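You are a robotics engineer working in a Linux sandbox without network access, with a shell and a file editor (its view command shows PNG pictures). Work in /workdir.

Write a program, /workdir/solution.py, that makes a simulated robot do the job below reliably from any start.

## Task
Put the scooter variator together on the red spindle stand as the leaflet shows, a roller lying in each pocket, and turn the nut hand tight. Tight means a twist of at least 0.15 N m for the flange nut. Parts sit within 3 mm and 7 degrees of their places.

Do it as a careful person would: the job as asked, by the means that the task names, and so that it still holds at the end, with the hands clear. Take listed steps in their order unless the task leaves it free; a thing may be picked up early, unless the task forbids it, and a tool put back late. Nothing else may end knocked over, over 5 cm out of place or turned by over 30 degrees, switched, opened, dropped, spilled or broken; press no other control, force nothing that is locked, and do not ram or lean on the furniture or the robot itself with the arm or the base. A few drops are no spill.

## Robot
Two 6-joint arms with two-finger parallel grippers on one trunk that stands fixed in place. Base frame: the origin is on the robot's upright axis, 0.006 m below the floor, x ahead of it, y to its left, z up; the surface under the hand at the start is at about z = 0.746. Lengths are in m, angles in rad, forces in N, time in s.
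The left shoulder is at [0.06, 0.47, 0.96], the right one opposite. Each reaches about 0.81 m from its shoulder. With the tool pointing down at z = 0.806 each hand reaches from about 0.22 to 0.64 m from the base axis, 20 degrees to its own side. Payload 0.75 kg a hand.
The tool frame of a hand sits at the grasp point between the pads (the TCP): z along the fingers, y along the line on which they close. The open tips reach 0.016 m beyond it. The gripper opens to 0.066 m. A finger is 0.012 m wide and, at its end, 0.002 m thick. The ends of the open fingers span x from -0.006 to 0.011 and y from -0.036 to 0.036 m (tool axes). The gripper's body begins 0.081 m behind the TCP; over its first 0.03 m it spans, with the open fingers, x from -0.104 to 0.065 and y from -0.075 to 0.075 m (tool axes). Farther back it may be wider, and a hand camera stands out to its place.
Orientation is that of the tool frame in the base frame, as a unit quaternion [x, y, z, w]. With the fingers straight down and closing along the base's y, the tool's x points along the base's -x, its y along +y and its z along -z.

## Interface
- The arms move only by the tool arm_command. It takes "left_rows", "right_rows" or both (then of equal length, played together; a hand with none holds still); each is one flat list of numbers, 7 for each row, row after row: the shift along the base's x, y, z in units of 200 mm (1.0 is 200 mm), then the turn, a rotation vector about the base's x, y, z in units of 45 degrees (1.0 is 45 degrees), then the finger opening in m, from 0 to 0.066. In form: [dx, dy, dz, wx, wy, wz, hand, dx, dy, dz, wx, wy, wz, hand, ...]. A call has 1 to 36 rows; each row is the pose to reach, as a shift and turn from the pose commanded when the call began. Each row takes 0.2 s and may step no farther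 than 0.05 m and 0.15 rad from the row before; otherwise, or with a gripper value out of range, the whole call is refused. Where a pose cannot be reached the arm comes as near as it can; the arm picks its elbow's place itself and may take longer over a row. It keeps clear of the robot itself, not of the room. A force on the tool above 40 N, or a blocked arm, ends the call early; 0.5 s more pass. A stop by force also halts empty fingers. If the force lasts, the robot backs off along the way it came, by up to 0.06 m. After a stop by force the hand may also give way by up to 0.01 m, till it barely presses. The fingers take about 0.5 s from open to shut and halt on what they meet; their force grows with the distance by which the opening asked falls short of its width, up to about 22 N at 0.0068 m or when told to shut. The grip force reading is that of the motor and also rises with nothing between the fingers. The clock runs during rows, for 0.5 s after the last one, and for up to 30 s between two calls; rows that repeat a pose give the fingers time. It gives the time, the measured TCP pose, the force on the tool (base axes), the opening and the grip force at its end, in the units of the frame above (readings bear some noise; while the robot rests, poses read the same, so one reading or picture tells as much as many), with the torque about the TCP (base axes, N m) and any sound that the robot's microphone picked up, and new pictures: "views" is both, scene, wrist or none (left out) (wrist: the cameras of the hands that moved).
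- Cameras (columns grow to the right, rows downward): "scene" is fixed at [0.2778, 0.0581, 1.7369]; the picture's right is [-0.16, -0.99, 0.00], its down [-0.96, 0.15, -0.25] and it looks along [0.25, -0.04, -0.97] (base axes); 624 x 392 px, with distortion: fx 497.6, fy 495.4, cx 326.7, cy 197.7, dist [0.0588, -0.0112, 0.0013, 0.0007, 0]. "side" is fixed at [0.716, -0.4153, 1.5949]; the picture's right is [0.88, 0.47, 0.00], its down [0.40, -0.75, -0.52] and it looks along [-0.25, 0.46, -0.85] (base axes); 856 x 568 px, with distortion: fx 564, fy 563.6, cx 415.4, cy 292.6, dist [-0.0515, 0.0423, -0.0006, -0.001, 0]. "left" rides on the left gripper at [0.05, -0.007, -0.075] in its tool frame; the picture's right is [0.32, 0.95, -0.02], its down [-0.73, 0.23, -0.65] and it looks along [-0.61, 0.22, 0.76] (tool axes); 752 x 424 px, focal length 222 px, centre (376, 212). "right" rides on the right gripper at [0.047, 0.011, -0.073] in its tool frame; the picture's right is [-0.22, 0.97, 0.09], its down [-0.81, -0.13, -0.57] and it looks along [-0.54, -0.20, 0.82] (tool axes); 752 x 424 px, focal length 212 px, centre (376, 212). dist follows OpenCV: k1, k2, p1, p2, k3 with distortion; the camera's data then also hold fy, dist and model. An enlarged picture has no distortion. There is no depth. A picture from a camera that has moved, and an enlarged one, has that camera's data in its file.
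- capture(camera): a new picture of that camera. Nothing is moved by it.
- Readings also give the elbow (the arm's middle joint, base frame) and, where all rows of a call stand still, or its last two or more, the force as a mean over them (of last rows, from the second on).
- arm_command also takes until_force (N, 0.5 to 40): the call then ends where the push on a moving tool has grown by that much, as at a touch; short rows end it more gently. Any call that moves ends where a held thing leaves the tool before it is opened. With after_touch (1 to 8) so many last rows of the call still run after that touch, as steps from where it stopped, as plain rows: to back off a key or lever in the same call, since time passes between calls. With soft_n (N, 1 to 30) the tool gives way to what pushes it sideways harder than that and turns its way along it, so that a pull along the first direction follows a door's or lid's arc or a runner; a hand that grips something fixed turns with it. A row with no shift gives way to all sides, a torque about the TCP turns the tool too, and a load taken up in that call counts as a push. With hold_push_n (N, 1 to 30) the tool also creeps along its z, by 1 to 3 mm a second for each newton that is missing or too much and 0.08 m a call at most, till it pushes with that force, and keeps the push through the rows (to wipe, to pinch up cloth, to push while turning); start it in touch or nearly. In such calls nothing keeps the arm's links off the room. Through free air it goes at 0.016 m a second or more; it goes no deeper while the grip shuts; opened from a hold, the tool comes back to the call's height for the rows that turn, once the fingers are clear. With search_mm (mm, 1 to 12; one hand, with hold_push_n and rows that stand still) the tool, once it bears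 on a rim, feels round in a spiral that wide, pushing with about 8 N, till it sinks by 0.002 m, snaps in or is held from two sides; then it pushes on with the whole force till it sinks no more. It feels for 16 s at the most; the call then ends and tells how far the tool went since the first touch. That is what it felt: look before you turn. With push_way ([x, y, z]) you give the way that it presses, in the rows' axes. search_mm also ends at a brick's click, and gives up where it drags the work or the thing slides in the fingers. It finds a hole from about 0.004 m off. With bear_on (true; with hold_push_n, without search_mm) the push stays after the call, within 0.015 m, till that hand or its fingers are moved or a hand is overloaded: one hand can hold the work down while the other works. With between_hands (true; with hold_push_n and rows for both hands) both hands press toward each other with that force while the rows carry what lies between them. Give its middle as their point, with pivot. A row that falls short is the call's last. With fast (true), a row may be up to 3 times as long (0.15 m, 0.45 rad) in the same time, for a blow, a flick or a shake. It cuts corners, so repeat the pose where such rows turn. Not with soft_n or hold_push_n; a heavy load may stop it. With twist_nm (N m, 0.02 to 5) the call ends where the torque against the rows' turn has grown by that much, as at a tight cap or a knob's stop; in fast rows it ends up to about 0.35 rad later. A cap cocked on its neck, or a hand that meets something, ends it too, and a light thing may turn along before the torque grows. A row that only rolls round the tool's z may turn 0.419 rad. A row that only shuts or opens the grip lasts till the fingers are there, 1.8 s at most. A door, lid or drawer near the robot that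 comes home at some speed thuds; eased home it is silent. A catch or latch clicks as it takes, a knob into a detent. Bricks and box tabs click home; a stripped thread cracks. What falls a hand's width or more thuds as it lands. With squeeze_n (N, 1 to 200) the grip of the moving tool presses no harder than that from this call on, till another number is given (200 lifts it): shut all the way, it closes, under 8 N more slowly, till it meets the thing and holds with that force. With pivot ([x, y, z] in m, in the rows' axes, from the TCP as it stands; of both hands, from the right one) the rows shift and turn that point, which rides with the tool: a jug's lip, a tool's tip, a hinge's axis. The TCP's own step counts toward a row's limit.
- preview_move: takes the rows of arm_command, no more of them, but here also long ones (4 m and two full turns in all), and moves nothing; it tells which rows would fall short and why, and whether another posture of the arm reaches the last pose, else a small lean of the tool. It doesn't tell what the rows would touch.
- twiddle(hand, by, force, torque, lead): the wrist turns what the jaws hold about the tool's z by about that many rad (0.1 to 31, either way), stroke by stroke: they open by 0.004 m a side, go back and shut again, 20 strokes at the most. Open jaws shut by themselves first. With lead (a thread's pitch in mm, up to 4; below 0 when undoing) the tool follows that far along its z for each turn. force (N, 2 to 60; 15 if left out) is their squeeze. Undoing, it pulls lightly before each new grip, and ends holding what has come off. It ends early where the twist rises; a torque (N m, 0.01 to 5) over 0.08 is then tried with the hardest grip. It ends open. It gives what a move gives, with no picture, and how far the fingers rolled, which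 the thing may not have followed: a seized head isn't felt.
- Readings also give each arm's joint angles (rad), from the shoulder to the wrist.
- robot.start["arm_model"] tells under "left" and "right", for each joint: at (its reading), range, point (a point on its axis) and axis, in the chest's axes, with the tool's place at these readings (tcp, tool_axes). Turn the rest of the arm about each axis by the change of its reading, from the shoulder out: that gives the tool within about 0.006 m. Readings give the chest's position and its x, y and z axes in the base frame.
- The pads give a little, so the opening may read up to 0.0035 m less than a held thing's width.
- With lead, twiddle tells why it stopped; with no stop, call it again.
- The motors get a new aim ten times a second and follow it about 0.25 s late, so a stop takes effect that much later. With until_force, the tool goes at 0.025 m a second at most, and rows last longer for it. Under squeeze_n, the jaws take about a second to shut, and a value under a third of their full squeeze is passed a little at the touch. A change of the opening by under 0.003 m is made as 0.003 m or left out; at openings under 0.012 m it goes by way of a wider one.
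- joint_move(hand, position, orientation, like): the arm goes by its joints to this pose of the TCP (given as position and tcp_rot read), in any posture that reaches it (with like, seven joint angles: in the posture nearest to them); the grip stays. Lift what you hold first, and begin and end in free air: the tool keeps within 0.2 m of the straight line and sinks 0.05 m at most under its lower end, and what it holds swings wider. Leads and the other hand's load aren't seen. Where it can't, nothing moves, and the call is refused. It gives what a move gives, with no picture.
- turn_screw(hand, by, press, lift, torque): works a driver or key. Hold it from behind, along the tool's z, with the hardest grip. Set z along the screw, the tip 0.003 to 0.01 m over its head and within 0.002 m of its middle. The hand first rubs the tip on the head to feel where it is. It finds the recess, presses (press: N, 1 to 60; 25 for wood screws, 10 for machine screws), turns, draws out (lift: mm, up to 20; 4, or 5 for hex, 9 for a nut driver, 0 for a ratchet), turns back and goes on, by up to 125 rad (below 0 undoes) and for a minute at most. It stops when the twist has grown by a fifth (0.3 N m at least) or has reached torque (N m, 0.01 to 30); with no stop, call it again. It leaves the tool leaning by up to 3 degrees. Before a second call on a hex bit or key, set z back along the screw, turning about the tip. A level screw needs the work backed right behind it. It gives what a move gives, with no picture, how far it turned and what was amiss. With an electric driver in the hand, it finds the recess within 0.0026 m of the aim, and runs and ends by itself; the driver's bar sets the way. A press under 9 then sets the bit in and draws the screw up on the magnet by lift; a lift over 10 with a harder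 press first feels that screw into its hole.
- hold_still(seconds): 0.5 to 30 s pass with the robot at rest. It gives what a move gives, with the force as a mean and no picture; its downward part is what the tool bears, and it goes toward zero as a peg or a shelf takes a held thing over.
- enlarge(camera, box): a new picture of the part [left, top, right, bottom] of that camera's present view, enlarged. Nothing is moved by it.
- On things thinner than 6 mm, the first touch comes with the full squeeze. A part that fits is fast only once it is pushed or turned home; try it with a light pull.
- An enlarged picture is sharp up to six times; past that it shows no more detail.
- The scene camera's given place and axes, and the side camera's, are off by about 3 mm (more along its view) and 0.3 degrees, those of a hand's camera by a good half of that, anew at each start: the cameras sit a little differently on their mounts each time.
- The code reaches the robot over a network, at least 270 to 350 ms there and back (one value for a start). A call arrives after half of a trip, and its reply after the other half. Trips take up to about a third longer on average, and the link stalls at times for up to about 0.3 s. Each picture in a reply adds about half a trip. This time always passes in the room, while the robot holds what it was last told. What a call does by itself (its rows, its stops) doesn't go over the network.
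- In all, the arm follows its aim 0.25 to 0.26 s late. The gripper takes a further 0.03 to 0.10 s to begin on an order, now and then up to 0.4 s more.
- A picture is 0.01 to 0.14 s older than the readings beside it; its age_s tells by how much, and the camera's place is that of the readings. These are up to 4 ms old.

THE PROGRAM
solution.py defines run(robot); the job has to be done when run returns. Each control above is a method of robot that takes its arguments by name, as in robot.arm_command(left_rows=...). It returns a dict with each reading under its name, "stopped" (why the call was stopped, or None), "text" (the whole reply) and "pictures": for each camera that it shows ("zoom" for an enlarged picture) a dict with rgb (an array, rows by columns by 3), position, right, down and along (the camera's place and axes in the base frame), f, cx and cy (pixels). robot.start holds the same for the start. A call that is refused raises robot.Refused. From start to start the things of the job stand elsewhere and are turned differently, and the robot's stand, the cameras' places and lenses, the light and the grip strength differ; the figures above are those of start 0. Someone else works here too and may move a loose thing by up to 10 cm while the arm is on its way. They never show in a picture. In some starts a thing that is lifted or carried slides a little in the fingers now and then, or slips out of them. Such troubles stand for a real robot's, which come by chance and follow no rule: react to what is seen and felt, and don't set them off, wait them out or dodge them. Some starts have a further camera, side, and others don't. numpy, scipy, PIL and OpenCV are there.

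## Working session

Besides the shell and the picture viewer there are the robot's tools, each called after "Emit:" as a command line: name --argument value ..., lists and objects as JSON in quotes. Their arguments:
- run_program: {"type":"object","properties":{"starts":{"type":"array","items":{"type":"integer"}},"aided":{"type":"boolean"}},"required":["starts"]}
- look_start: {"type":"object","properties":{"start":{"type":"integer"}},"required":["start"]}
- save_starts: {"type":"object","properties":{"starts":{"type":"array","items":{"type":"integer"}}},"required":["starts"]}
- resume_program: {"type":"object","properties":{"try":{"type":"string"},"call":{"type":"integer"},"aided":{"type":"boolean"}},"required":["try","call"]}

Start 0 reads:
time: 0.0
left_position: [0.2834, 0.054, 1.0421]
left_tcp_rot: [0.003, 1.0, 0.009, -0.004]
left_force: [0.9, -0.5, 0.1]
left_moment: [0.0, 0.01, -0.01]
left_opening: 0.066
left_grip_force: 0.1
left_joint angles: [1.079, 0.424, 0.0, 1.038, 0.0, 1.7, 1.073]
left_elbow: [0.1441, 0.3139, 1.2088]
right_position: [0.3561, -0.2168, 1.0435]
right_tcp_rot: [-0.003, 1.0, -0.004, -0.006]
right_force: [0.1, -0.8, 0.3]
right_moment: [-0.02, -0.06, -0.01]
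right_opening: 0.066
right_grip_force: 0.0
right_joint angles: [0.707, 0.112, 0.0, 1.485, 0.002, 1.559, 0.7]
right_elbow: [0.13, -0.4101, 1.2511]
chest position: [0.0, 0.0001, 0.96]
chest axes: [[1.0, -0.0004, 0.0], [0.0004, 1.0, 0.0], [0.0, 0.0, 1.0]]
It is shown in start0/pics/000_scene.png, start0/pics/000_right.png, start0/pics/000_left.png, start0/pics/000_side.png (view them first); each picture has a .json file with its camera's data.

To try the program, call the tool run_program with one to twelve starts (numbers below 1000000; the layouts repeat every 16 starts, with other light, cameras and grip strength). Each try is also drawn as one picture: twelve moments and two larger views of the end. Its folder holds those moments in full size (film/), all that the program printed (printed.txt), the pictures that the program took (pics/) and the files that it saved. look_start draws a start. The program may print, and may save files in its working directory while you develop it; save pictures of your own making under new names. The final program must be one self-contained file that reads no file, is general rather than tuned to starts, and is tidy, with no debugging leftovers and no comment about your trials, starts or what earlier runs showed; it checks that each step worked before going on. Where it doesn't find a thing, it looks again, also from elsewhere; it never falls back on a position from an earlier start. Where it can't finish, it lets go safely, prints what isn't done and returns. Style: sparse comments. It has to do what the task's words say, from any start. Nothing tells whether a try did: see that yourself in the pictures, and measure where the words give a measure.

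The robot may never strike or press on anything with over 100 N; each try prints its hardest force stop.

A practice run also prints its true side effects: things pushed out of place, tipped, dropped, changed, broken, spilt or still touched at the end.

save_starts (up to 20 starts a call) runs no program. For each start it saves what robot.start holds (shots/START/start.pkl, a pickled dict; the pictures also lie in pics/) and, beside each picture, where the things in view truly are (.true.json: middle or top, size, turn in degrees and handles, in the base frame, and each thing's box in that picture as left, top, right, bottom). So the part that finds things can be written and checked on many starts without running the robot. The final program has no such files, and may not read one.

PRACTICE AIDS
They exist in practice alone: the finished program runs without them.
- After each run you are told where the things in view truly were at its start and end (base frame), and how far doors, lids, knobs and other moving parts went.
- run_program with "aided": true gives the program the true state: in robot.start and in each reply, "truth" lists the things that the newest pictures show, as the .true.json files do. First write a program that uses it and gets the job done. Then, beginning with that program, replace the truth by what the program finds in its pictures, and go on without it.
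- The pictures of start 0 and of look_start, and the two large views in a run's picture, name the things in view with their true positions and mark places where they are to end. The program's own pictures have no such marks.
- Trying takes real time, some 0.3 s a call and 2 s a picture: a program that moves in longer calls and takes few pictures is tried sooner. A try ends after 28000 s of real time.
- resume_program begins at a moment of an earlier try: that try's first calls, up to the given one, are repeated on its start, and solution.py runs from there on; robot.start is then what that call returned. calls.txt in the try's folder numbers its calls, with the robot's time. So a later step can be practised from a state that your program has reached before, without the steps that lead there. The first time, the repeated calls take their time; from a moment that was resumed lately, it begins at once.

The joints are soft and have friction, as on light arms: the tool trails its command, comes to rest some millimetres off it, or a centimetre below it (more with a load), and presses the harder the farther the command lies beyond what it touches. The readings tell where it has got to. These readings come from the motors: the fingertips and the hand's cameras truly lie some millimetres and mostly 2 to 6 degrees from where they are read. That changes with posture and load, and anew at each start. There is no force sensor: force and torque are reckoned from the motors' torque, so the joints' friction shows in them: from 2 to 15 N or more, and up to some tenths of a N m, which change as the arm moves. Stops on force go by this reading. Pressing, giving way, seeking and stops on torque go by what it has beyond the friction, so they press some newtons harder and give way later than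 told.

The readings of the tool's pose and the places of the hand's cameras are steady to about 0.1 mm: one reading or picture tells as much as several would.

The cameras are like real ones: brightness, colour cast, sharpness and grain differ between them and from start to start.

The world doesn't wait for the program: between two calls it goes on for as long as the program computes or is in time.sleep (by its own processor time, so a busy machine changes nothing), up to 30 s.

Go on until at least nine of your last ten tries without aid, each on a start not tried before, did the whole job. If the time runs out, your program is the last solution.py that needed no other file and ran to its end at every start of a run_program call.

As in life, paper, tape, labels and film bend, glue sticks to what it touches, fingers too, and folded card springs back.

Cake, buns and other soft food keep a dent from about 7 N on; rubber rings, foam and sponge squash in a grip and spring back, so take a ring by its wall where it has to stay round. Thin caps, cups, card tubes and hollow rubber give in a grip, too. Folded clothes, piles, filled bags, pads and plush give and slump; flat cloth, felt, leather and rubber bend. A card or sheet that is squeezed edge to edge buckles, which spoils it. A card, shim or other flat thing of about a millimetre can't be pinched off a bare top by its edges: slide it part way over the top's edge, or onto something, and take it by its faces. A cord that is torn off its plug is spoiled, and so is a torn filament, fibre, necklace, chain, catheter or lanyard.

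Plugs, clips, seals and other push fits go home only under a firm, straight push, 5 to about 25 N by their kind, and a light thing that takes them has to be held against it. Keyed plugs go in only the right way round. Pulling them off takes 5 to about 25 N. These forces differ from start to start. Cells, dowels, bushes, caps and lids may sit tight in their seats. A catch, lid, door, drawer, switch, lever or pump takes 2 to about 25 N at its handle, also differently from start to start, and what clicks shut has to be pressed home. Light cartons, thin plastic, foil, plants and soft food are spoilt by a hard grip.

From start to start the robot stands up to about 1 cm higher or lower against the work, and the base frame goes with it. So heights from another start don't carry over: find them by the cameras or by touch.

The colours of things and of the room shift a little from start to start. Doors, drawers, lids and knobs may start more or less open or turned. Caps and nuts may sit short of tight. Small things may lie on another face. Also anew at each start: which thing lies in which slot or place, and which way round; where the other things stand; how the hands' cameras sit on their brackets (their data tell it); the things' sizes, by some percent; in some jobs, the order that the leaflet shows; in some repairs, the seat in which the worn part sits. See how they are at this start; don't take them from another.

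```bash
cd /workdir; ls -laR . | head -50; cat start0/pics/*.json; nproc; free -g; python3 -V; pip list 2>/dev/null
```

```text
.:
total 16
drwxr-xr-x  4 agent agent 4096 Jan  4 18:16 .
drwxr-xr-x 22 root  root  4096 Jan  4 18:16 ..
drwxr-xr-x  2 agent agent 4096 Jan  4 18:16 pics
drwxr-xr-x  3 agent agent 4096 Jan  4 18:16 start0

./pics:
total 8
drwxr-xr-x 2 agent agent 4096 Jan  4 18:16 .
drwxr-xr-x 4 agent agent 4096 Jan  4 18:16 ..

./start0:
total 12
drwxr-xr-x 3 agent agent 4096 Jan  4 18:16 .
drwxr-xr-x 4 agent agent 4096 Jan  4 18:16 ..
drwxr-xr-x 2 agent agent 4096 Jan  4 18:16 pics

./start0/pics:
total 1840
drwxr-xr-x 2 agent agent   4096 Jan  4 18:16 .
drwxr-xr-x 3 agent agent   4096 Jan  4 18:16 ..
-rw-r--r-- 1 agent agent    197 Jan  1  1970 000_left.json
-rw-r--r-- 1 agent agent 404653 Jan  1  1970 000_left.png
-rw-r--r-- 1 agent agent    200 Jan  1  1970 000_right.json
-rw-r--r-- 1 agent agent 431596 Jan  1  1970 000_right.png
-rw-r--r-- 1 agent agent    277 Jan  1  1970 000_scene.json
-rw-r--r-- 1 agent agent 328863 Jan  1  1970 000_scene.png
-rw-r--r-- 1 agent agent    275 Jan  1  1970 000_side.json
-rw-r--r-- 1 agent agent 687509 Jan  1  1970 000_side.png
{"position": [0.2363, 0.0452, 1.1171], "right": [-0.3155, 0.948, 0.0425], "down": [0.7322, 0.2147, 0.6464], "along": [0.6037, 0.2351, -0.7618], "f": 221.7, "cx": 376.0, "cy": 212.0, "age_s": 0.041}{"position": [0.3099, -0.2063, 1.1173], "right": [0.2084, 0.9726, -0.1032], "down": [0.8179, -0.1154, 0.5637], "along": [0.5364, -0.202, -0.8195], "f": 211.7, "cx": 376.0, "cy": 212.0, "age_s": 0.032}{"position": [0.2778, 0.0581, 1.7369], "right": [-0.1566, -0.9877, 0.0], "down": [-0.9562, 0.1516, -0.2506], "along": [0.2475, -0.0392, -0.9681], "f": 497.6, "cx": 326.7, "cy": 197.7, "fy": 495.4, "dist": [0.0588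, -0.0112, 0.0013, 0.0007, 0], "model": "radial", "age_s": 0.084}{"position": [0.716, -0.4153, 1.5949], "right": [0.8806, 0.4739, 0.0], "down": [0.4034, -0.7497, -0.5247], "along": [-0.2486, 0.462, -0.8513], "f": 564.0, "cx": 415.4, "cy": 292.6, "fy": 563.6, "dist": [-0.0515, 0.0423, -0.0006, -0.001, 0], "model": "radial", "age_s": 0.109}2
               total        used        free      shared  buff/cache   available
Mem:               3           0           3           0           0           3
Swap:              0           0           0
Python 3.13.15
```

View /workdir/start0/pics/000_scene.png

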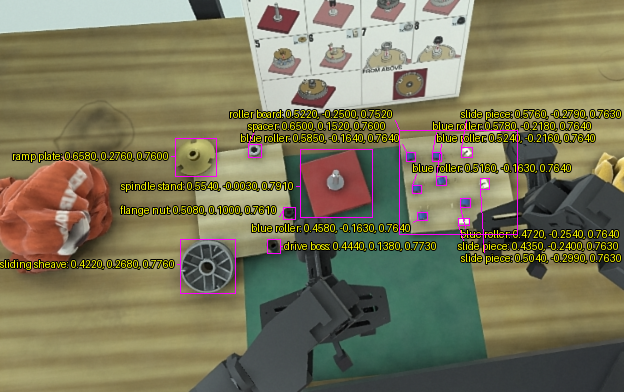

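View /workdir/start0/pics/000_side.png

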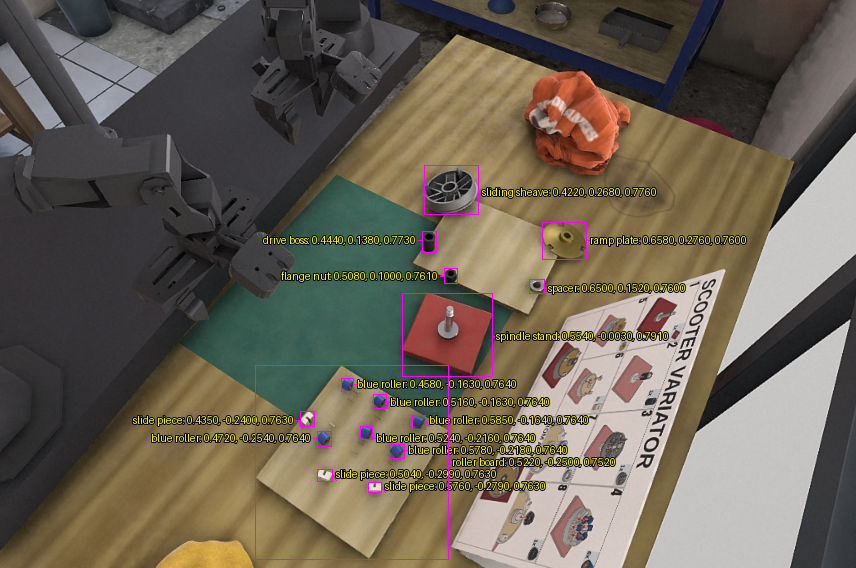

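View /workdir/start0/pics/000_left.png

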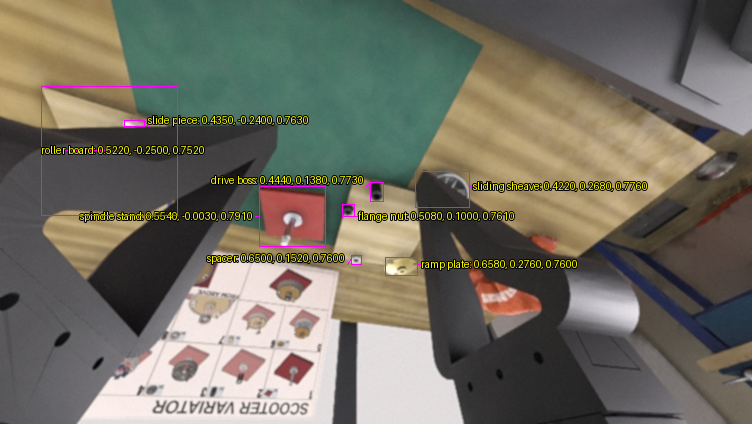

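View /workdir/start0/pics/000_right.png

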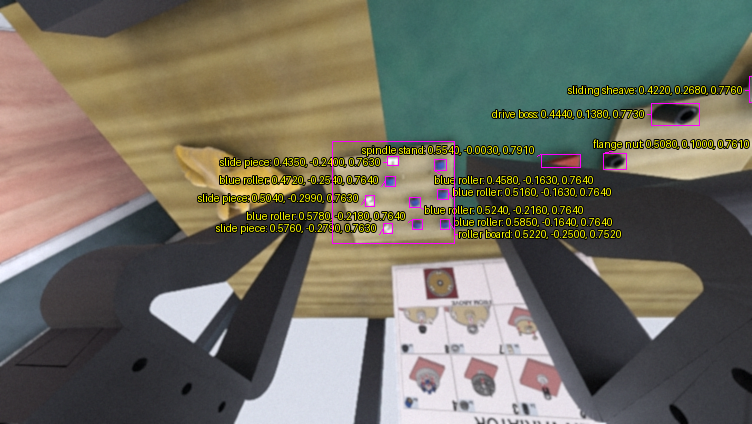

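Emit:
save_starts --starts '[0,1,2,3,4,5,6,7,8,9,10,11,12,13,14,15]'

```text
shots/0: start.pkl, pics/000_scene.true.json, pics/000_right.true.json, pics/000_left.true.json, pics/000_side.true.json
shots/1: start.pkl, pics/000_scene.true.json, pics/000_right.true.json, pics/000_left.true.json, pics/000_side.true.json
shots/2: start.pkl, pics/000_scene.true.json, pics/000_right.true.json, pics/000_left.true.json, pics/000_side.true.json
shots/3: start.pkl, pics/000_scene.true.json, pics/000_right.true.json, pics/000_left.true.json, pics/000_side.true.json
shots/4: start.pkl, pics/000_scene.true.json, pics/000_right.true.json, pics/000_left.true.json, pics/000_side.true.json
shots/5: start.pkl, pics/000_scene.true.json, pics/000_right.true.json, pics/000_left.true.json, pics/000_side.true.json
shots/6: start.pkl, pics/000_scene.true.json, pics/000_right.true.json, pics/000_left.true.json, pics/000_side.true.json
shots/7: start.pkl, pics/000_scene.true.json, pics/000_right.true.json, pics/000_left.true.json, pics/000_side.true.json
shots/8: start.pkl, pics/000_scene.true.json, pics/000_right.true.json, pics/000_left.true.json, pics/000_side.true.json
shots/9: start.pkl, pics/000_scene.true.json, pics/000_right.true.json, pics/000_left.true.json, pics/000_side.true.json
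shots/10: start.pkl, pics/000_scene.true.json, pics/000_right.true.json, pics/000_left.true.json, pics/000_side.true.json
shots/11: start.pkl, pics/000_scene.true.json, pics/000_right.true.json, pics/000_left.true.json, pics/000_side.true.json
shots/12: start.pkl, pics/000_scene.true.json, pics/000_right.true.json, pics/000_left.true.json, pics/000_side.true.json
shots/13: start.pkl, pics/000_scene.true.json, pics/000_right.true.json, pics/000_left.true.json, pics/000_side.true.json
shots/14: start.pkl, pics/000_scene.true.json, pics/000_right.true.json, pics/000_left.true.json, pics/000_side.true.json
shots/15: start.pkl, pics/000_scene.true.json, pics/000_right.true.json, pics/000_left.true.json, pics/000_side.true.json
```

```bash
cd /workdir; cat > solution.py <<'E'
import numpy as np, pickle
from PIL import Image
def run(robot):
    s=robot.start
    print({k:v for k,v in s.items() if k!='pictures'})
    print([m for m in dir(robot) if not m.startswith('__')])
    def z(cam,box,name):
        r=robot.enlarge(camera=cam,box=box)
        p=r['pictures']['zoom']
        print(name,p['rgb'].shape,{k:v for k,v in p.items() if k!='rgb'}, r['text'])
        Image.fromarray(p['rgb']).save(name+'.png')
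    z('side',[440,260,740,568],'leaf')
    z('side',[580,270,720,400],'leaf1')
    z('side',[530,400,680,568],'leaf2')
    z('side',[460,420,590,568],'leaf3')
    z('scene',[240,0,480,120],'leaf4')
    z('scene',[350,10,470,105],'leaf5')
    z('scene',[245,20,365,112],'leaf6')
    z('side',[410,155,500,225],'sheave')
    z('side',[510,215,600,300],'ramp')
    z('side',[400,220,500,380],'stand')
    z('side',[280,370,450,510],'rollers')
    z('scene',[170,225,260,300],'sheave2')
    z('scene',[165,130,270,190],'ramp2')
    z('scene',[395,135,505,235],'rollers2')
E
```

```text
(no output)
```

Emit:
run_program --starts '[0]' --aided true

```text
start 0: the program ran to its end; ended at 11 s after 14 calls; force stops 0; side effects: none; picture: runs/002_start0/film.png
truly, at the start (base frame, m): spindle stand middle [0.554, -0.003, 0.791], turned 8.0 degrees; drive boss middle [0.444, 0.138, 0.773], turned -46.0 degrees; sliding sheave middle [0.422, 0.268, 0.776], turned 57.0 degrees; blue roller middle [0.458, -0.163, 0.764], turned 92.0 degrees; blue roller middle [0.472, -0.254, 0.764], turned -107.0 degrees; blue roller middle [0.516, -0.163, 0.764], turned -102.0 degrees; blue roller middle [0.524, -0.216, 0.764], turned 99.0 degrees; blue roller middle [0.585, -0.164, 0.764], turned 91.0 degrees; blue roller middle [0.578, -0.218, 0.764], turned 70.0 degrees; ramp plate middle [0.658, 0.276, 0.76], turned 92.0 degrees; slide piece middle [0.576, -0.279, 0.763], turned 116.0 degrees; slide piece middle [0.435, -0.24, 0.763], turned -12.0 degrees; slide piece middle [0.504, -0.299, 0.763], turned 100.0 degrees; spacer middle [0.65, 0.152, 0.76], turned 145.0 degrees; flange nut middle [0.508, 0.1, 0.761], turned 154.0 degrees; roller board middle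 [0.522, -0.25, 0.752], turned -94.0 degrees
truly, at the end (base frame, m): spindle stand middle [0.554, -0.003, 0.791], turned 8.0 degrees; drive boss middle [0.444, 0.138, 0.773], turned -46.0 degrees; sliding sheave middle [0.422, 0.268, 0.776], turned 57.0 degrees; blue roller middle [0.458, -0.163, 0.764], turned 92.0 degrees; blue roller middle [0.472, -0.254, 0.764], turned -107.0 degrees; blue roller middle [0.516, -0.163, 0.764], turned -102.0 degrees; blue roller middle [0.524, -0.216, 0.764], turned 99.0 degrees; blue roller middle [0.585, -0.164, 0.764], turned 91.0 degrees; blue roller middle [0.578, -0.218, 0.764], turned 70.0 degrees; ramp plate middle [0.658, 0.276, 0.76], turned 92.0 degrees; slide piece middle [0.576, -0.279, 0.763], turned 116.0 degrees; slide piece middle [0.435, -0.24, 0.763], turned -12.0 degrees; slide piece middle [0.504, -0.299, 0.763], turned 100.0 degrees; spacer middle [0.65, 0.152, 0.76], turned 145.0 degrees; flange nut middle [0.508, 0.1, 0.761], turned 154.0 degrees; roller board middle [0.522, -0.25, 0.752], turned -94.0 degrees
27.3, 'cy': 768.0, 'age_s': 0.119} 4.10 times; it has an f, cx and cy of its own
leaf6 (388, 624, 3) {'position': array([0.2778, 0.0581, 1.7369]), 'right': array([-0.1566, -0.9877,  0.    ]), 'down': array([-0.9562,  0.1516, -0.2506]), 'along': array([ 0.2475, -0.0392, -0.9681]), 'f': 2110.8, 'cx': 403.7, 'cy': 752.7, 'age_s': 0.067} 4.24 times; it has an f, cx and cy of its own
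sheave (569, 856, 3) {'position': array([ 0.716 , -0.4153,  1.5949]), 'right': array([0.8806, 0.4739, 0.    ]), 'down': array([ 0.4034, -0.7497, -0.5247]), 'along': array([-0.2486,  0.462 , -0.8513]), 'f': 4546.9, 'cx': 107.1, 'cy': 1113.9, 'age_s': 0.06} 8.06 times; it has an f, cx and cy of its own
ramp (569, 856, 3) {'position': array([ 0.716 , -0.4153,  1.5949]), 'right': array([0.8806, 0.4739, 0.    ]), 'down': array([ 0.4034, -0.7497, -0.5247]), 'along': array([-0.2486,  0.462 , -0.8513]), 'f': 3747.3, 'cx': -504.5, 'cy': 518.8, 'age_s': 0.085} 6.64 times; it has an f, cx and cy of its own
stand (569, 856, 3) {'position': array([ 0.716 , -0.4153,  1.5949]), 'right': array([0.8806, 0.4739, 0.    ]), 'down': array([ 0.4034, -0.7497, -0.5247]), 'along': array([-0.2486,  0.462 , -0.8513]), 'f': 1997.3, 'cx': 304.8, 'cy': 257.7, 'age_s': 0.074} 3.54 times; it has an f, cx and cy of its own
rollers (569, 856, 3) {'position': array([ 0.716 , -0.4153,  1.5949]), 'right': array([0.8806, 0.4739, 0.    ]), 'down': array([ 0.4034, -0.7497, -0.5247]), 'along': array([-0.2486,  0.462 , -0.8513]), 'f': 2258.6, 'cx': 631.2, 'cy': -310.8, 'age_s': 0.109} 4.00 times; it has an f, cx and cy of its own
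sheave2 (388, 624, 3) {'position': array([0.2778, 0.0581, 1.7369]), 'right': array([-0.1566, -0.9877,  0.    ]), 'down': array([-0.9562,  0.1516, -0.2506]), 'along': array([ 0.2475, -0.0392, -0.9681]), 'f': 2572.1, 'cx': 886.5, 'cy': -140.6, 'age_s': 0.099} 5.17 times; it has an f, cx and cy of its own
ramp2 (388, 624, 3) {'position': array([0.2778, 0.0581, 1.7369]), 'right': array([-0.1566, -0.9877,  0.    ]), 'down': array([-0.9562,  0.1516, -0.2506]), 'along': array([ 0.2475, -0.0392, -0.9681]), 'f': 2979.5, 'cx': 963.2, 'cy': 420.5, 'age_s': 0.114} 5.99 times; it has an f, cx and cy of its own
rollers2 (388, 624, 3) {'position': array([0.2778, 0.0581, 1.7369]), 'right': array([-0.1566, -0.9877,  0.    ]), 'down': array([-0.9562,  0.1516, -0.2506]), 'along': array([ 0.2475, -0.0392, -0.9681]), 'f': 1927.5, 'cx': -162.7, 'cy': 243.5, 'age_s': 0.072} 3.87 times; it has an f, cx and cy of its own
```

```bash
cd /workdir; ls -R runs/002_start0 | head -80; head -c 9000 runs/002_start0/printed.txt; echo; cat shots/0/pics/000_scene.true.json
```

```text
runs/002_start0:
calls.txt
film
film.png
leaf.png
leaf1.png
leaf2.png
leaf3.png
leaf4.png
leaf5.png
leaf6.png
pics
printed.txt
ramp.png
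ramp2.png
rollers.png
rollers2.png
sheave.png
sheave2.png
solution.py
stand.png

runs/002_start0/film:
00_0s.png
01_0s.png
02_5s.png
03_5s.png
04_5s.png
05_5s.png
06_11s.png
07_11s.png
08_11s.png
09_11s.png
10_11s.png
11_11s.png

runs/002_start0/pics:
000_left.json
000_left.png
000_right.json
000_right.png
000_scene.json
000_scene.png
000_side.json
000_side.png
001_zoom.json
001_zoom.png
002_zoom.json
002_zoom.png
003_zoom.json
003_zoom.png
004_zoom.json
004_zoom.png
005_zoom.json
005_zoom.png
006_zoom.json
006_zoom.png
007_zoom.json
007_zoom.png
009_zoom.json
009_zoom.png
010_zoom.json
010_zoom.png
011_zoom.json
011_zoom.png
012_zoom.json
012_zoom.png
013_zoom.json
013_zoom.png
014_zoom.json
014_zoom.png
015_zoom.json
015_zoom.png
{'stopped': None, 'text': 'time: 0.0\nleft_position: [0.2834, 0.054, 1.0421]\nleft_tcp_rot: [0.003, 1.0, 0.009, -0.004]\nleft_force: [0.9, -0.5, 0.1]\nleft_moment: [0.0, 0.01, -0.01]\nleft_opening: 0.066\nleft_grip_force: 0.1\nleft_joint angles: [1.079, 0.424, 0.0, 1.038, 0.0, 1.7, 1.073]\nleft_elbow: [0.1441, 0.3139, 1.2088]\nright_position: [0.3561, -0.2168, 1.0435]\nright_tcp_rot: [-0.003, 1.0, -0.004, -0.006]\nright_force: [0.1, -0.8, 0.3]\nright_moment: [-0.02, -0.06, -0.01]\nright_opening: 0.066\nright_grip_force: 0.0\nright_joint angles: [0.707, 0.112, 0.0, 1.485, 0.002, 1.559, 0.7]\nright_elbow: [0.13, -0.4101, 1.2511]\nchest position: [0.0, 0.0001, 0.96]\nchest axes: [[1.0, -0.0004, 0.0], [0.0004, 1.0, 0.0], [0.0, 0.0, 1.0]]', 'time': 0.0, 'left_position': [0.2834, 0.054, 1.0421], 'left_tcp_rot': [0.003, 1.0, 0.009, -0.004], 'left_force': [0.9, -0.5, 0.1], 'left_moment': [0.0, 0.01, -0.01], 'left_opening': 0.066, 'left_grip_force': 0.1, 'left_joint angles': [1.079, 0.424, 0.0, 1.038, 0.0, 1.7, 1.073], 'left_elbow': [0.1441, 0.3139, 1.2088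], 'right_position': [0.3561, -0.2168, 1.0435], 'right_tcp_rot': [-0.003, 1.0, -0.004, -0.006], 'right_force': [0.1, -0.8, 0.3], 'right_moment': [-0.02, -0.06, -0.01], 'right_opening': 0.066, 'right_grip_force': 0.0, 'right_joint angles': [0.707, 0.112, 0.0, 1.485, 0.002, 1.559, 0.7], 'right_elbow': [0.13, -0.4101, 1.2511], 'chest position': [0.0, 0.0001, 0.96], 'chest axes': [[1.0, -0.0004, 0.0], [0.0004, 1.0, 0.0], [0.0, 0.0, 1.0]], 'truth': [{'name': 'spindle stand', 'centre': [0.554, -0.003, 0.791], 'size': [0.119, 0.119, 0.092], 'yaw': 8.0, 'tilt': 0, 'foot_top_z': [0.746, 0.837]}, {'name': 'drive boss', 'centre': [0.444, 0.138, 0.773], 'size': [0.023, 0.023, 0.033], 'yaw': -46.0, 'tilt': 0, 'foot_top_z': [0.756, 0.789]}, {'name': 'sliding sheave', 'centre': [0.422, 0.268, 0.776], 'size': [0.103, 0.103, 0.045], 'yaw': 57.0, 'tilt': 19, 'foot_top_z': [0.731, 0.82]}, {'name': 'blue roller', 'centre': [0.458, -0.163, 0.764], 'size': [0.017, 0.017, 0.013], 'yaw': 92.0, 'tilt': 90, 'foot_top_z': [0.754, 0.774]}, {'name': 'blue roller', 'centre': [0.472, -0.254, 0.764], 'size': [0.017, 0.017, 0.013], 'yaw': -107.0, 'tilt': 90, 'foot_top_z': [0.754, 0.774]}, {'name': 'blue roller', 'centre': [0.516, -0.163, 0.764], 'size': [0.017, 0.017, 0.013], 'yaw': -102.0, 'tilt': 90, 'foot_top_z': [0.754, 0.774]}, {'name': 'blue roller', 'centre': [0.524, -0.216, 0.764], 'size': [0.017, 0.017, 0.013], 'yaw': 99.0, 'tilt': 90, 'foot_top_z': [0.754, 0.774]}, {'name': 'blue roller', 'centre': [0.585, -0.164, 0.764], 'size': [0.017, 0.017, 0.013], 'yaw': 91.0, 'tilt': 90, 'foot_top_z': [0.754, 0.774]}, {'name': 'blue roller', 'centre': [0.578, -0.218, 0.764], 'size': [0.017, 0.017, 0.013], 'yaw': 70.0, 'tilt': 90, 'foot_top_z': [0.754, 0.774]}, {'name': 'ramp plate', 'centre': [0.658, 0.276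, 0.76], 'size': [0.085, 0.084, 0.015], 'yaw': 92.0, 'tilt': 10, 'foot_top_z': [0.743, 0.778]}, {'name': 'slide piece', 'centre': [0.576, -0.279, 0.763], 'size': [0.011, 0.018, 0.015], 'yaw': 116.0, 'tilt': 0, 'foot_top_z': [0.756, 0.771]}, {'name': 'slide piece', 'centre': [0.435, -0.24, 0.763], 'size': [0.011, 0.018, 0.015], 'yaw': -12.0, 'tilt': 0, 'foot_top_z': [0.756, 0.771]}, {'name': 'slide piece', 'centre': [0.504, -0.299, 0.763], 'size': [0.011, 0.018, 0.015], 'yaw': 100.0, 'tilt': 0, 'foot_top_z': [0.756, 0.771]}, {'name': 'spacer', 'centre': [0.65, 0.152, 0.76], 'size': [0.025, 0.025, 0.009], 'yaw': 145.0, 'tilt': 0, 'foot_top_z': [0.756, 0.764]}, {'name': 'flange nut', 'centre': [0.508, 0.1, 0.761], 'size': [0.024, 0.024, 0.011], 'yaw': 154.0, 'tilt': 0, 'foot_top_z': [0.756, 0.767]}, {'name': 'roller board', 'centre': [0.522, -0.25, 0.752], 'size': [0.212, 0.202, 0.012], 'yaw': -94.0, 'tilt': 0, 'foot_top_z': [0.746, 0.758]}], 'arm_model': {'left': {'at': [1.07826, 0.42324, 0.0, 1.03795, -0.00035, 1.69908, 1.07303], 'range': [[-3.05433, 3.05433], [-1.81514, 1.22173], [0.0, 0.0], [0.03491, 3.10669], [-3.05433, 3.05433], [-1.8326, 2.19911], [-3.05433, 3.05433]], 'point': [[0.06, 0.47, -0.048], [0.06, 0.47, 0.0], [0.06, 0.47, 0.0], [0.1439, 0.3136, 0.2491], [0.2379, 0.1384, 0.2709], [0.2849, 0.0508, 0.2819], [0.284, 0.0526, 0.1771]], 'axis': [[0.0, 0.0, -1.0], [0.8812, 0.4728, 0.0], [0.0, 0.0, 0.0], [0.8812, 0.4728, 0.0], [-0.47, 0.8759, -0.1093], [0.8812, 0.4728, 0.0003], [0.0086, -0.0166, 0.9998]], 'slides': [False, False, False, False, False, False, False], 'tcp': [0.2833, 0.0541, 0.0822], 'tool_axes': [[-1.0, 0.0045, 0.0079], [0.0046, 0.9999, 0.0166], [-0.0078, 0.0166, -0.9998]]}, 'right': {'at': [0.70668, 0.11257, 0.0, 1.48562, 0.00105, 1.55928, 0.6997], 'range':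 [[-3.05433, 3.05433], [-1.81514, 1.22173], [0.0, 0.0], [0.03491, 3.10669], [-3.05433, 3.05433], [-1.8326, 2.19911], [-3.05433, 3.05433]], 'point': [[0.06, -0.47, -0.0481], [0.06, -0.47, 0.0], [0.06, -0.47, 0.0], [0.1306, -0.4097, 0.2914], [0.2827, -0.2799, 0.286], [0.3587, -0.215, 0.2832], [0.3574, -0.216, 0.1785]], 'axis': [[0.0, 0.0, 1.0], [-0.6493, 0.7606, 0.0], [0.0, 0.0, 0.0], [-0.6493, 0.7606, 0.0], [0.7603, 0.649, -0.0273], [-0.6493, 0.7606, 0.001], [-0.0127, -0.0095, -0.9999]], 'slides': [False, False, False, False, False, False, False], 'tcp': [0.3562, -0.2169, 0.0835], 'tool_axes': [[-0.9999, -0.0061, 0.0119], [-0.0062, 0.9999, -0.0094], [-0.0119, -0.0095, -0.9999]]}}}
['Refused', '_answer', '_n', 'start']
leaf (569, 856, 3) {'position': array([ 0.716 , -0.4153,  1.5949]), 'right': array([0.8806, 0.4739, 0.    ]), 'down': array([ 0.4034, -0.7497, -0.5247]), 'along': array([-0.2486,  0.462 , -0.8513]), 'f': 1022.5, 'cx': 105.9, 'cy': 59.6, 'age_s': 0.082} 1.81 times; it has an f, cx and cy of its own
leaf1 (569, 856, 3) {'position': array([ 0.716 , -0.4153,  1.5949]), 'right': array([0.8806, 0.4739, 0.    ]), 'down': array([ 0.4034, -0.7497, -0.5247]), 'along': array([-0.2486,  0.462 , -0.8513]), 'f': 2431.4, 'cx': -594.8, 'cy': 98.1, 'age_s': 0.058} 4.31 times; it has an f, cx and cy of its own
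leaf2 (569, 856, 3) {'position': array([ 0.716 , -0.4153,  1.5949]), 'right': array([0.8806, 0.4739, 0.    ]), 'down': array([ 0.4034, -0.7497, -0.5247]), 'along': array([-0.2486,  0.462 , -0.8513]), 'f': 1860.0, 'cx': -206.0, 'cy': -356.3, 'age_s': 0.099} 3.30 times; it has an f, cx and cy of its own
leaf3 (569, 856, 3) {'position': array([ 0.716 , -0.4153,  1.5949]), 'right': array([0.8806, 0.4739, 0.    ]), 'down': array([ 0.4034, -0.7497, -0.5247]), 'along': array([-0.2486,  0.462 , -0.8513]), 'f': 2113.5, 'cx': 11.8, 'cy': -479.5, 'age_s': 0.094} 3.75 times; it has an f, cx and cy of its own
leaf4 (388, 624, 3) {'position': array([0.2778, 0.0581, 1.7369]), 'right': array([-0.1566, -0.9877,  0.    ]), 'down': array([-0.9562,  0.1516, -0.2506]), 'along': array([ 0.2475, -0.0392, -0.9681]), 'f': 1300.7, 'cx': 225.9, 'cy': 523.7, 'age_s': 0.075} 2.61 times; it has an f, cx and cy of its own
leaf5 (388, 624, 3) {'position': array([0.2778, 0.0581, 1.7369]), 'right': array([-0.1566, -0.9877,  0.    ]), 'down': array([-0.9562,  0.1516, -0.2506]), 'along': array([ 0.2475, -0.0392, -0.9681]), 'f': 2041.2, 'cx': -27.3, 'cy': 768.0, 'age_s': 0.119} 4.10 times; it has an f, cx and cy of its own
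leaf6 (388, 624, 3) {'position': array([0.2778, 0.0581, 1.7369]), 'right': array([-0.1566, -0.9877,  0.    ]), 'down': array([-0.9562,  0.1516, -0.2506]), 'along': array([ 0.2475, -0.0392, -0.9681]), 'f': 2110.8, 'cx': 403.7, 'cy': 752.7, 'age_s': 0.067} 4.24 times; it has an f, cx and cy of its own
sheave (569, 856, 3) {'position': array([ 0.716 , -0.4153,  1.5949]), 'right': array([0.8806, 0.4739, 0.    ]), 'down': array([ 0.4034, -0.7497, -0.5247]), 'along': array([-0.2486,  0.462 , -0.8513]), 'f': 4546.9, 'cx': 107.1, 'cy': 1113.9, 'age_s': 0.06} 8.06 times; it has an f, cx and cy of its own
ramp (569, 856, 3) {'position': array([ 0.716 , -0.4153,  1.5949]), 'right': array([0.8806, 0.4739, 0.    ]), 'down': array([ 0.4034, -0.7497, -0.5247]), 'along': array([-0.2486,  0.462 , -0.8513]), 'f': 3747.3, 'cx': -504.5, 'cy': 518.8, 'age_s': 0.085} 6.64 times; it has an f, cx and cy of its own
stand (569, 856, 3) {'position': array([ 0.716 , -0.4153,  1.5949]), 'right': array([0.8806, 0.4739, 0.    ]), 'down': array([ 0.4034, -0.7497, -0.5247]), 'along': array([-0.2486,  0.462 , -0.8513]), 'f': 1997.3, 'cx': 304.8, 'cy': 257.7, 'age_s': 0.074} 3.54 times; it has an f, cx and cy of its own
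rollers (569, 856, 3) {'position': array([ 0.716 , -0.4153,  1.5949]), 'right': array([0.8806, 0.4739, 0.    ]), 'down': array([ 0.4034, -0.7497, -0.5247]), 'along': array([-0.2486,  0.462 , -0.8513]), 'f': 2258.6, 'cx': 631.2, 'cy': -310.8, 'age_s': 0.109} 4.00 times; it has an f, cx and cy of its own
sheave2 (388, 624, 3) {'position': array([0.2778, 0.0581, 1.7369]), 'right': array([-0.1566, -0.9877,  0.    ]), 'down': array([-0.9562,  0.1516, -0.2506]), 'along': array([ 0.2475, -0.0392, -0.9681]), 'f': 2572.1, 'cx': 886.5, 'cy': -140.6, 'age_s': 0.099} 5.17 times; it has an f, c
{"time_s": 0.0, "things": [{"name": "spindle stand", "centre": [0.554, -0.003, 0.791], "size": [0.119, 0.119, 0.092], "yaw": 8.0, "tilt": 0, "foot_top_z": [0.746, 0.837], "box": [300, 149, 372, 217]}, {"name": "drive boss", "centre": [0.444, 0.138, 0.773], "size": [0.023, 0.023, 0.033], "yaw": -46.0, "tilt": 0, "foot_top_z": [0.756, 0.789], "box": [267, 239, 280, 253]}, {"name": "sliding sheave", "centre": [0.422, 0.268, 0.776], "size": [0.103, 0.103, 0.045], "yaw": 57.0, "tilt": 19, "foot_top_z": [0.731, 0.82], "box": [180, 239, 235, 293]}, {"name": "blue roller", "centre": [0.458, -0.163, 0.764], "size": [0.017, 0.017, 0.013], "yaw": 92.0, "tilt": 90, "foot_top_z": [0.754, 0.774], "box": [417, 212, 427, 220]}, {"name": "blue roller", "centre": [0.472, -0.254, 0.764], "size": [0.017, 0.017, 0.013], "yaw": -107.0, "tilt": 90, "foot_top_z": [0.754, 0.774], "box": [460, 198, 470, 207]}, {"name": "blue roller", "centre": [0.516, -0.163, 0.764], "size": [0.017, 0.017, 0.013], "yaw": -102.0, "tilt": 90, "foot_top_z": [0.754, 0.774], "box": [412, 185, 421, 193]}, {"name": "blue roller", "centre": [0.524, -0.216, 0.764], "size": [0.017, 0.017, 0.013], "yaw": 99.0, "tilt": 90, "foot_top_z": [0.754, 0.774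], "box": [436, 176, 446, 185]}, {"name": "blue roller", "centre": [0.585, -0.164, 0.764], "size": [0.017, 0.017, 0.013], "yaw": 91.0, "tilt": 90, "foot_top_z": [0.754, 0.774], "box": [406, 152, 415, 161]}, {"name": "blue roller", "centre": [0.578, -0.218, 0.764], "size": [0.017, 0.017, 0.013], "yaw": 70.0, "tilt": 90, "foot_top_z": [0.754, 0.774], "box": [432, 152, 441, 161]}, {"name": "ramp plate", "centre": [0.658, 0.276, 0.76], "size": [0.085, 0.084, 0.015], "yaw": 92.0, "tilt": 10, "foot_top_z": [0.743, 0.778], "box": [175, 138, 216, 176]}, {"name": "slide piece", "centre": [0.576, -0.279, 0.763], "size": [0.011, 0.018, 0.015], "yaw": 116.0, "tilt": 0, "foot_top_z": [0.756, 0.771], "box": [461, 147, 472, 157]}, {"name": "slide piece", "centre": [0.435, -0.24, 0.763], "size": [0.011, 0.018, 0.015], "yaw": -12.0, "tilt": 0, "foot_top_z": [0.756, 0.771], "box": [458, 218, 469, 225]}, {"name": "slide piece", "centre": [0.504, -0.299, 0.763], "size": [0.011, 0.018, 0.015], "yaw": 100.0, "tilt": 0, "foot_top_z": [0.756, 0.771], "box": [480, 178, 489, 189]}, {"name": "spacer", "centre": [0.65, 0.152, 0.76], "size": [0.025, 0.025, 0.009], "yaw": 145.0, "tilt": 0, "foot_top_z": [0.756, 0.764], "box": [248, 144, 261, 157]}, {"name": "flange nut", "centre": [0.508, 0.1, 0.761], "size": [0.024, 0.024, 0.011], "yaw": 154.0, "tilt": 0, "foot_top_z": [0.756, 0.767], "box": [283, 207, 295, 219]}, {"name": "roller board", "centre": [0.522, -0.25, 0.752], "size": [0.212, 0.202, 0.012], "yaw": -94.0, "tilt": 0, "foot_top_z": [0.746, 0.758], "box": [399, 130, 517, 234]}]}
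```

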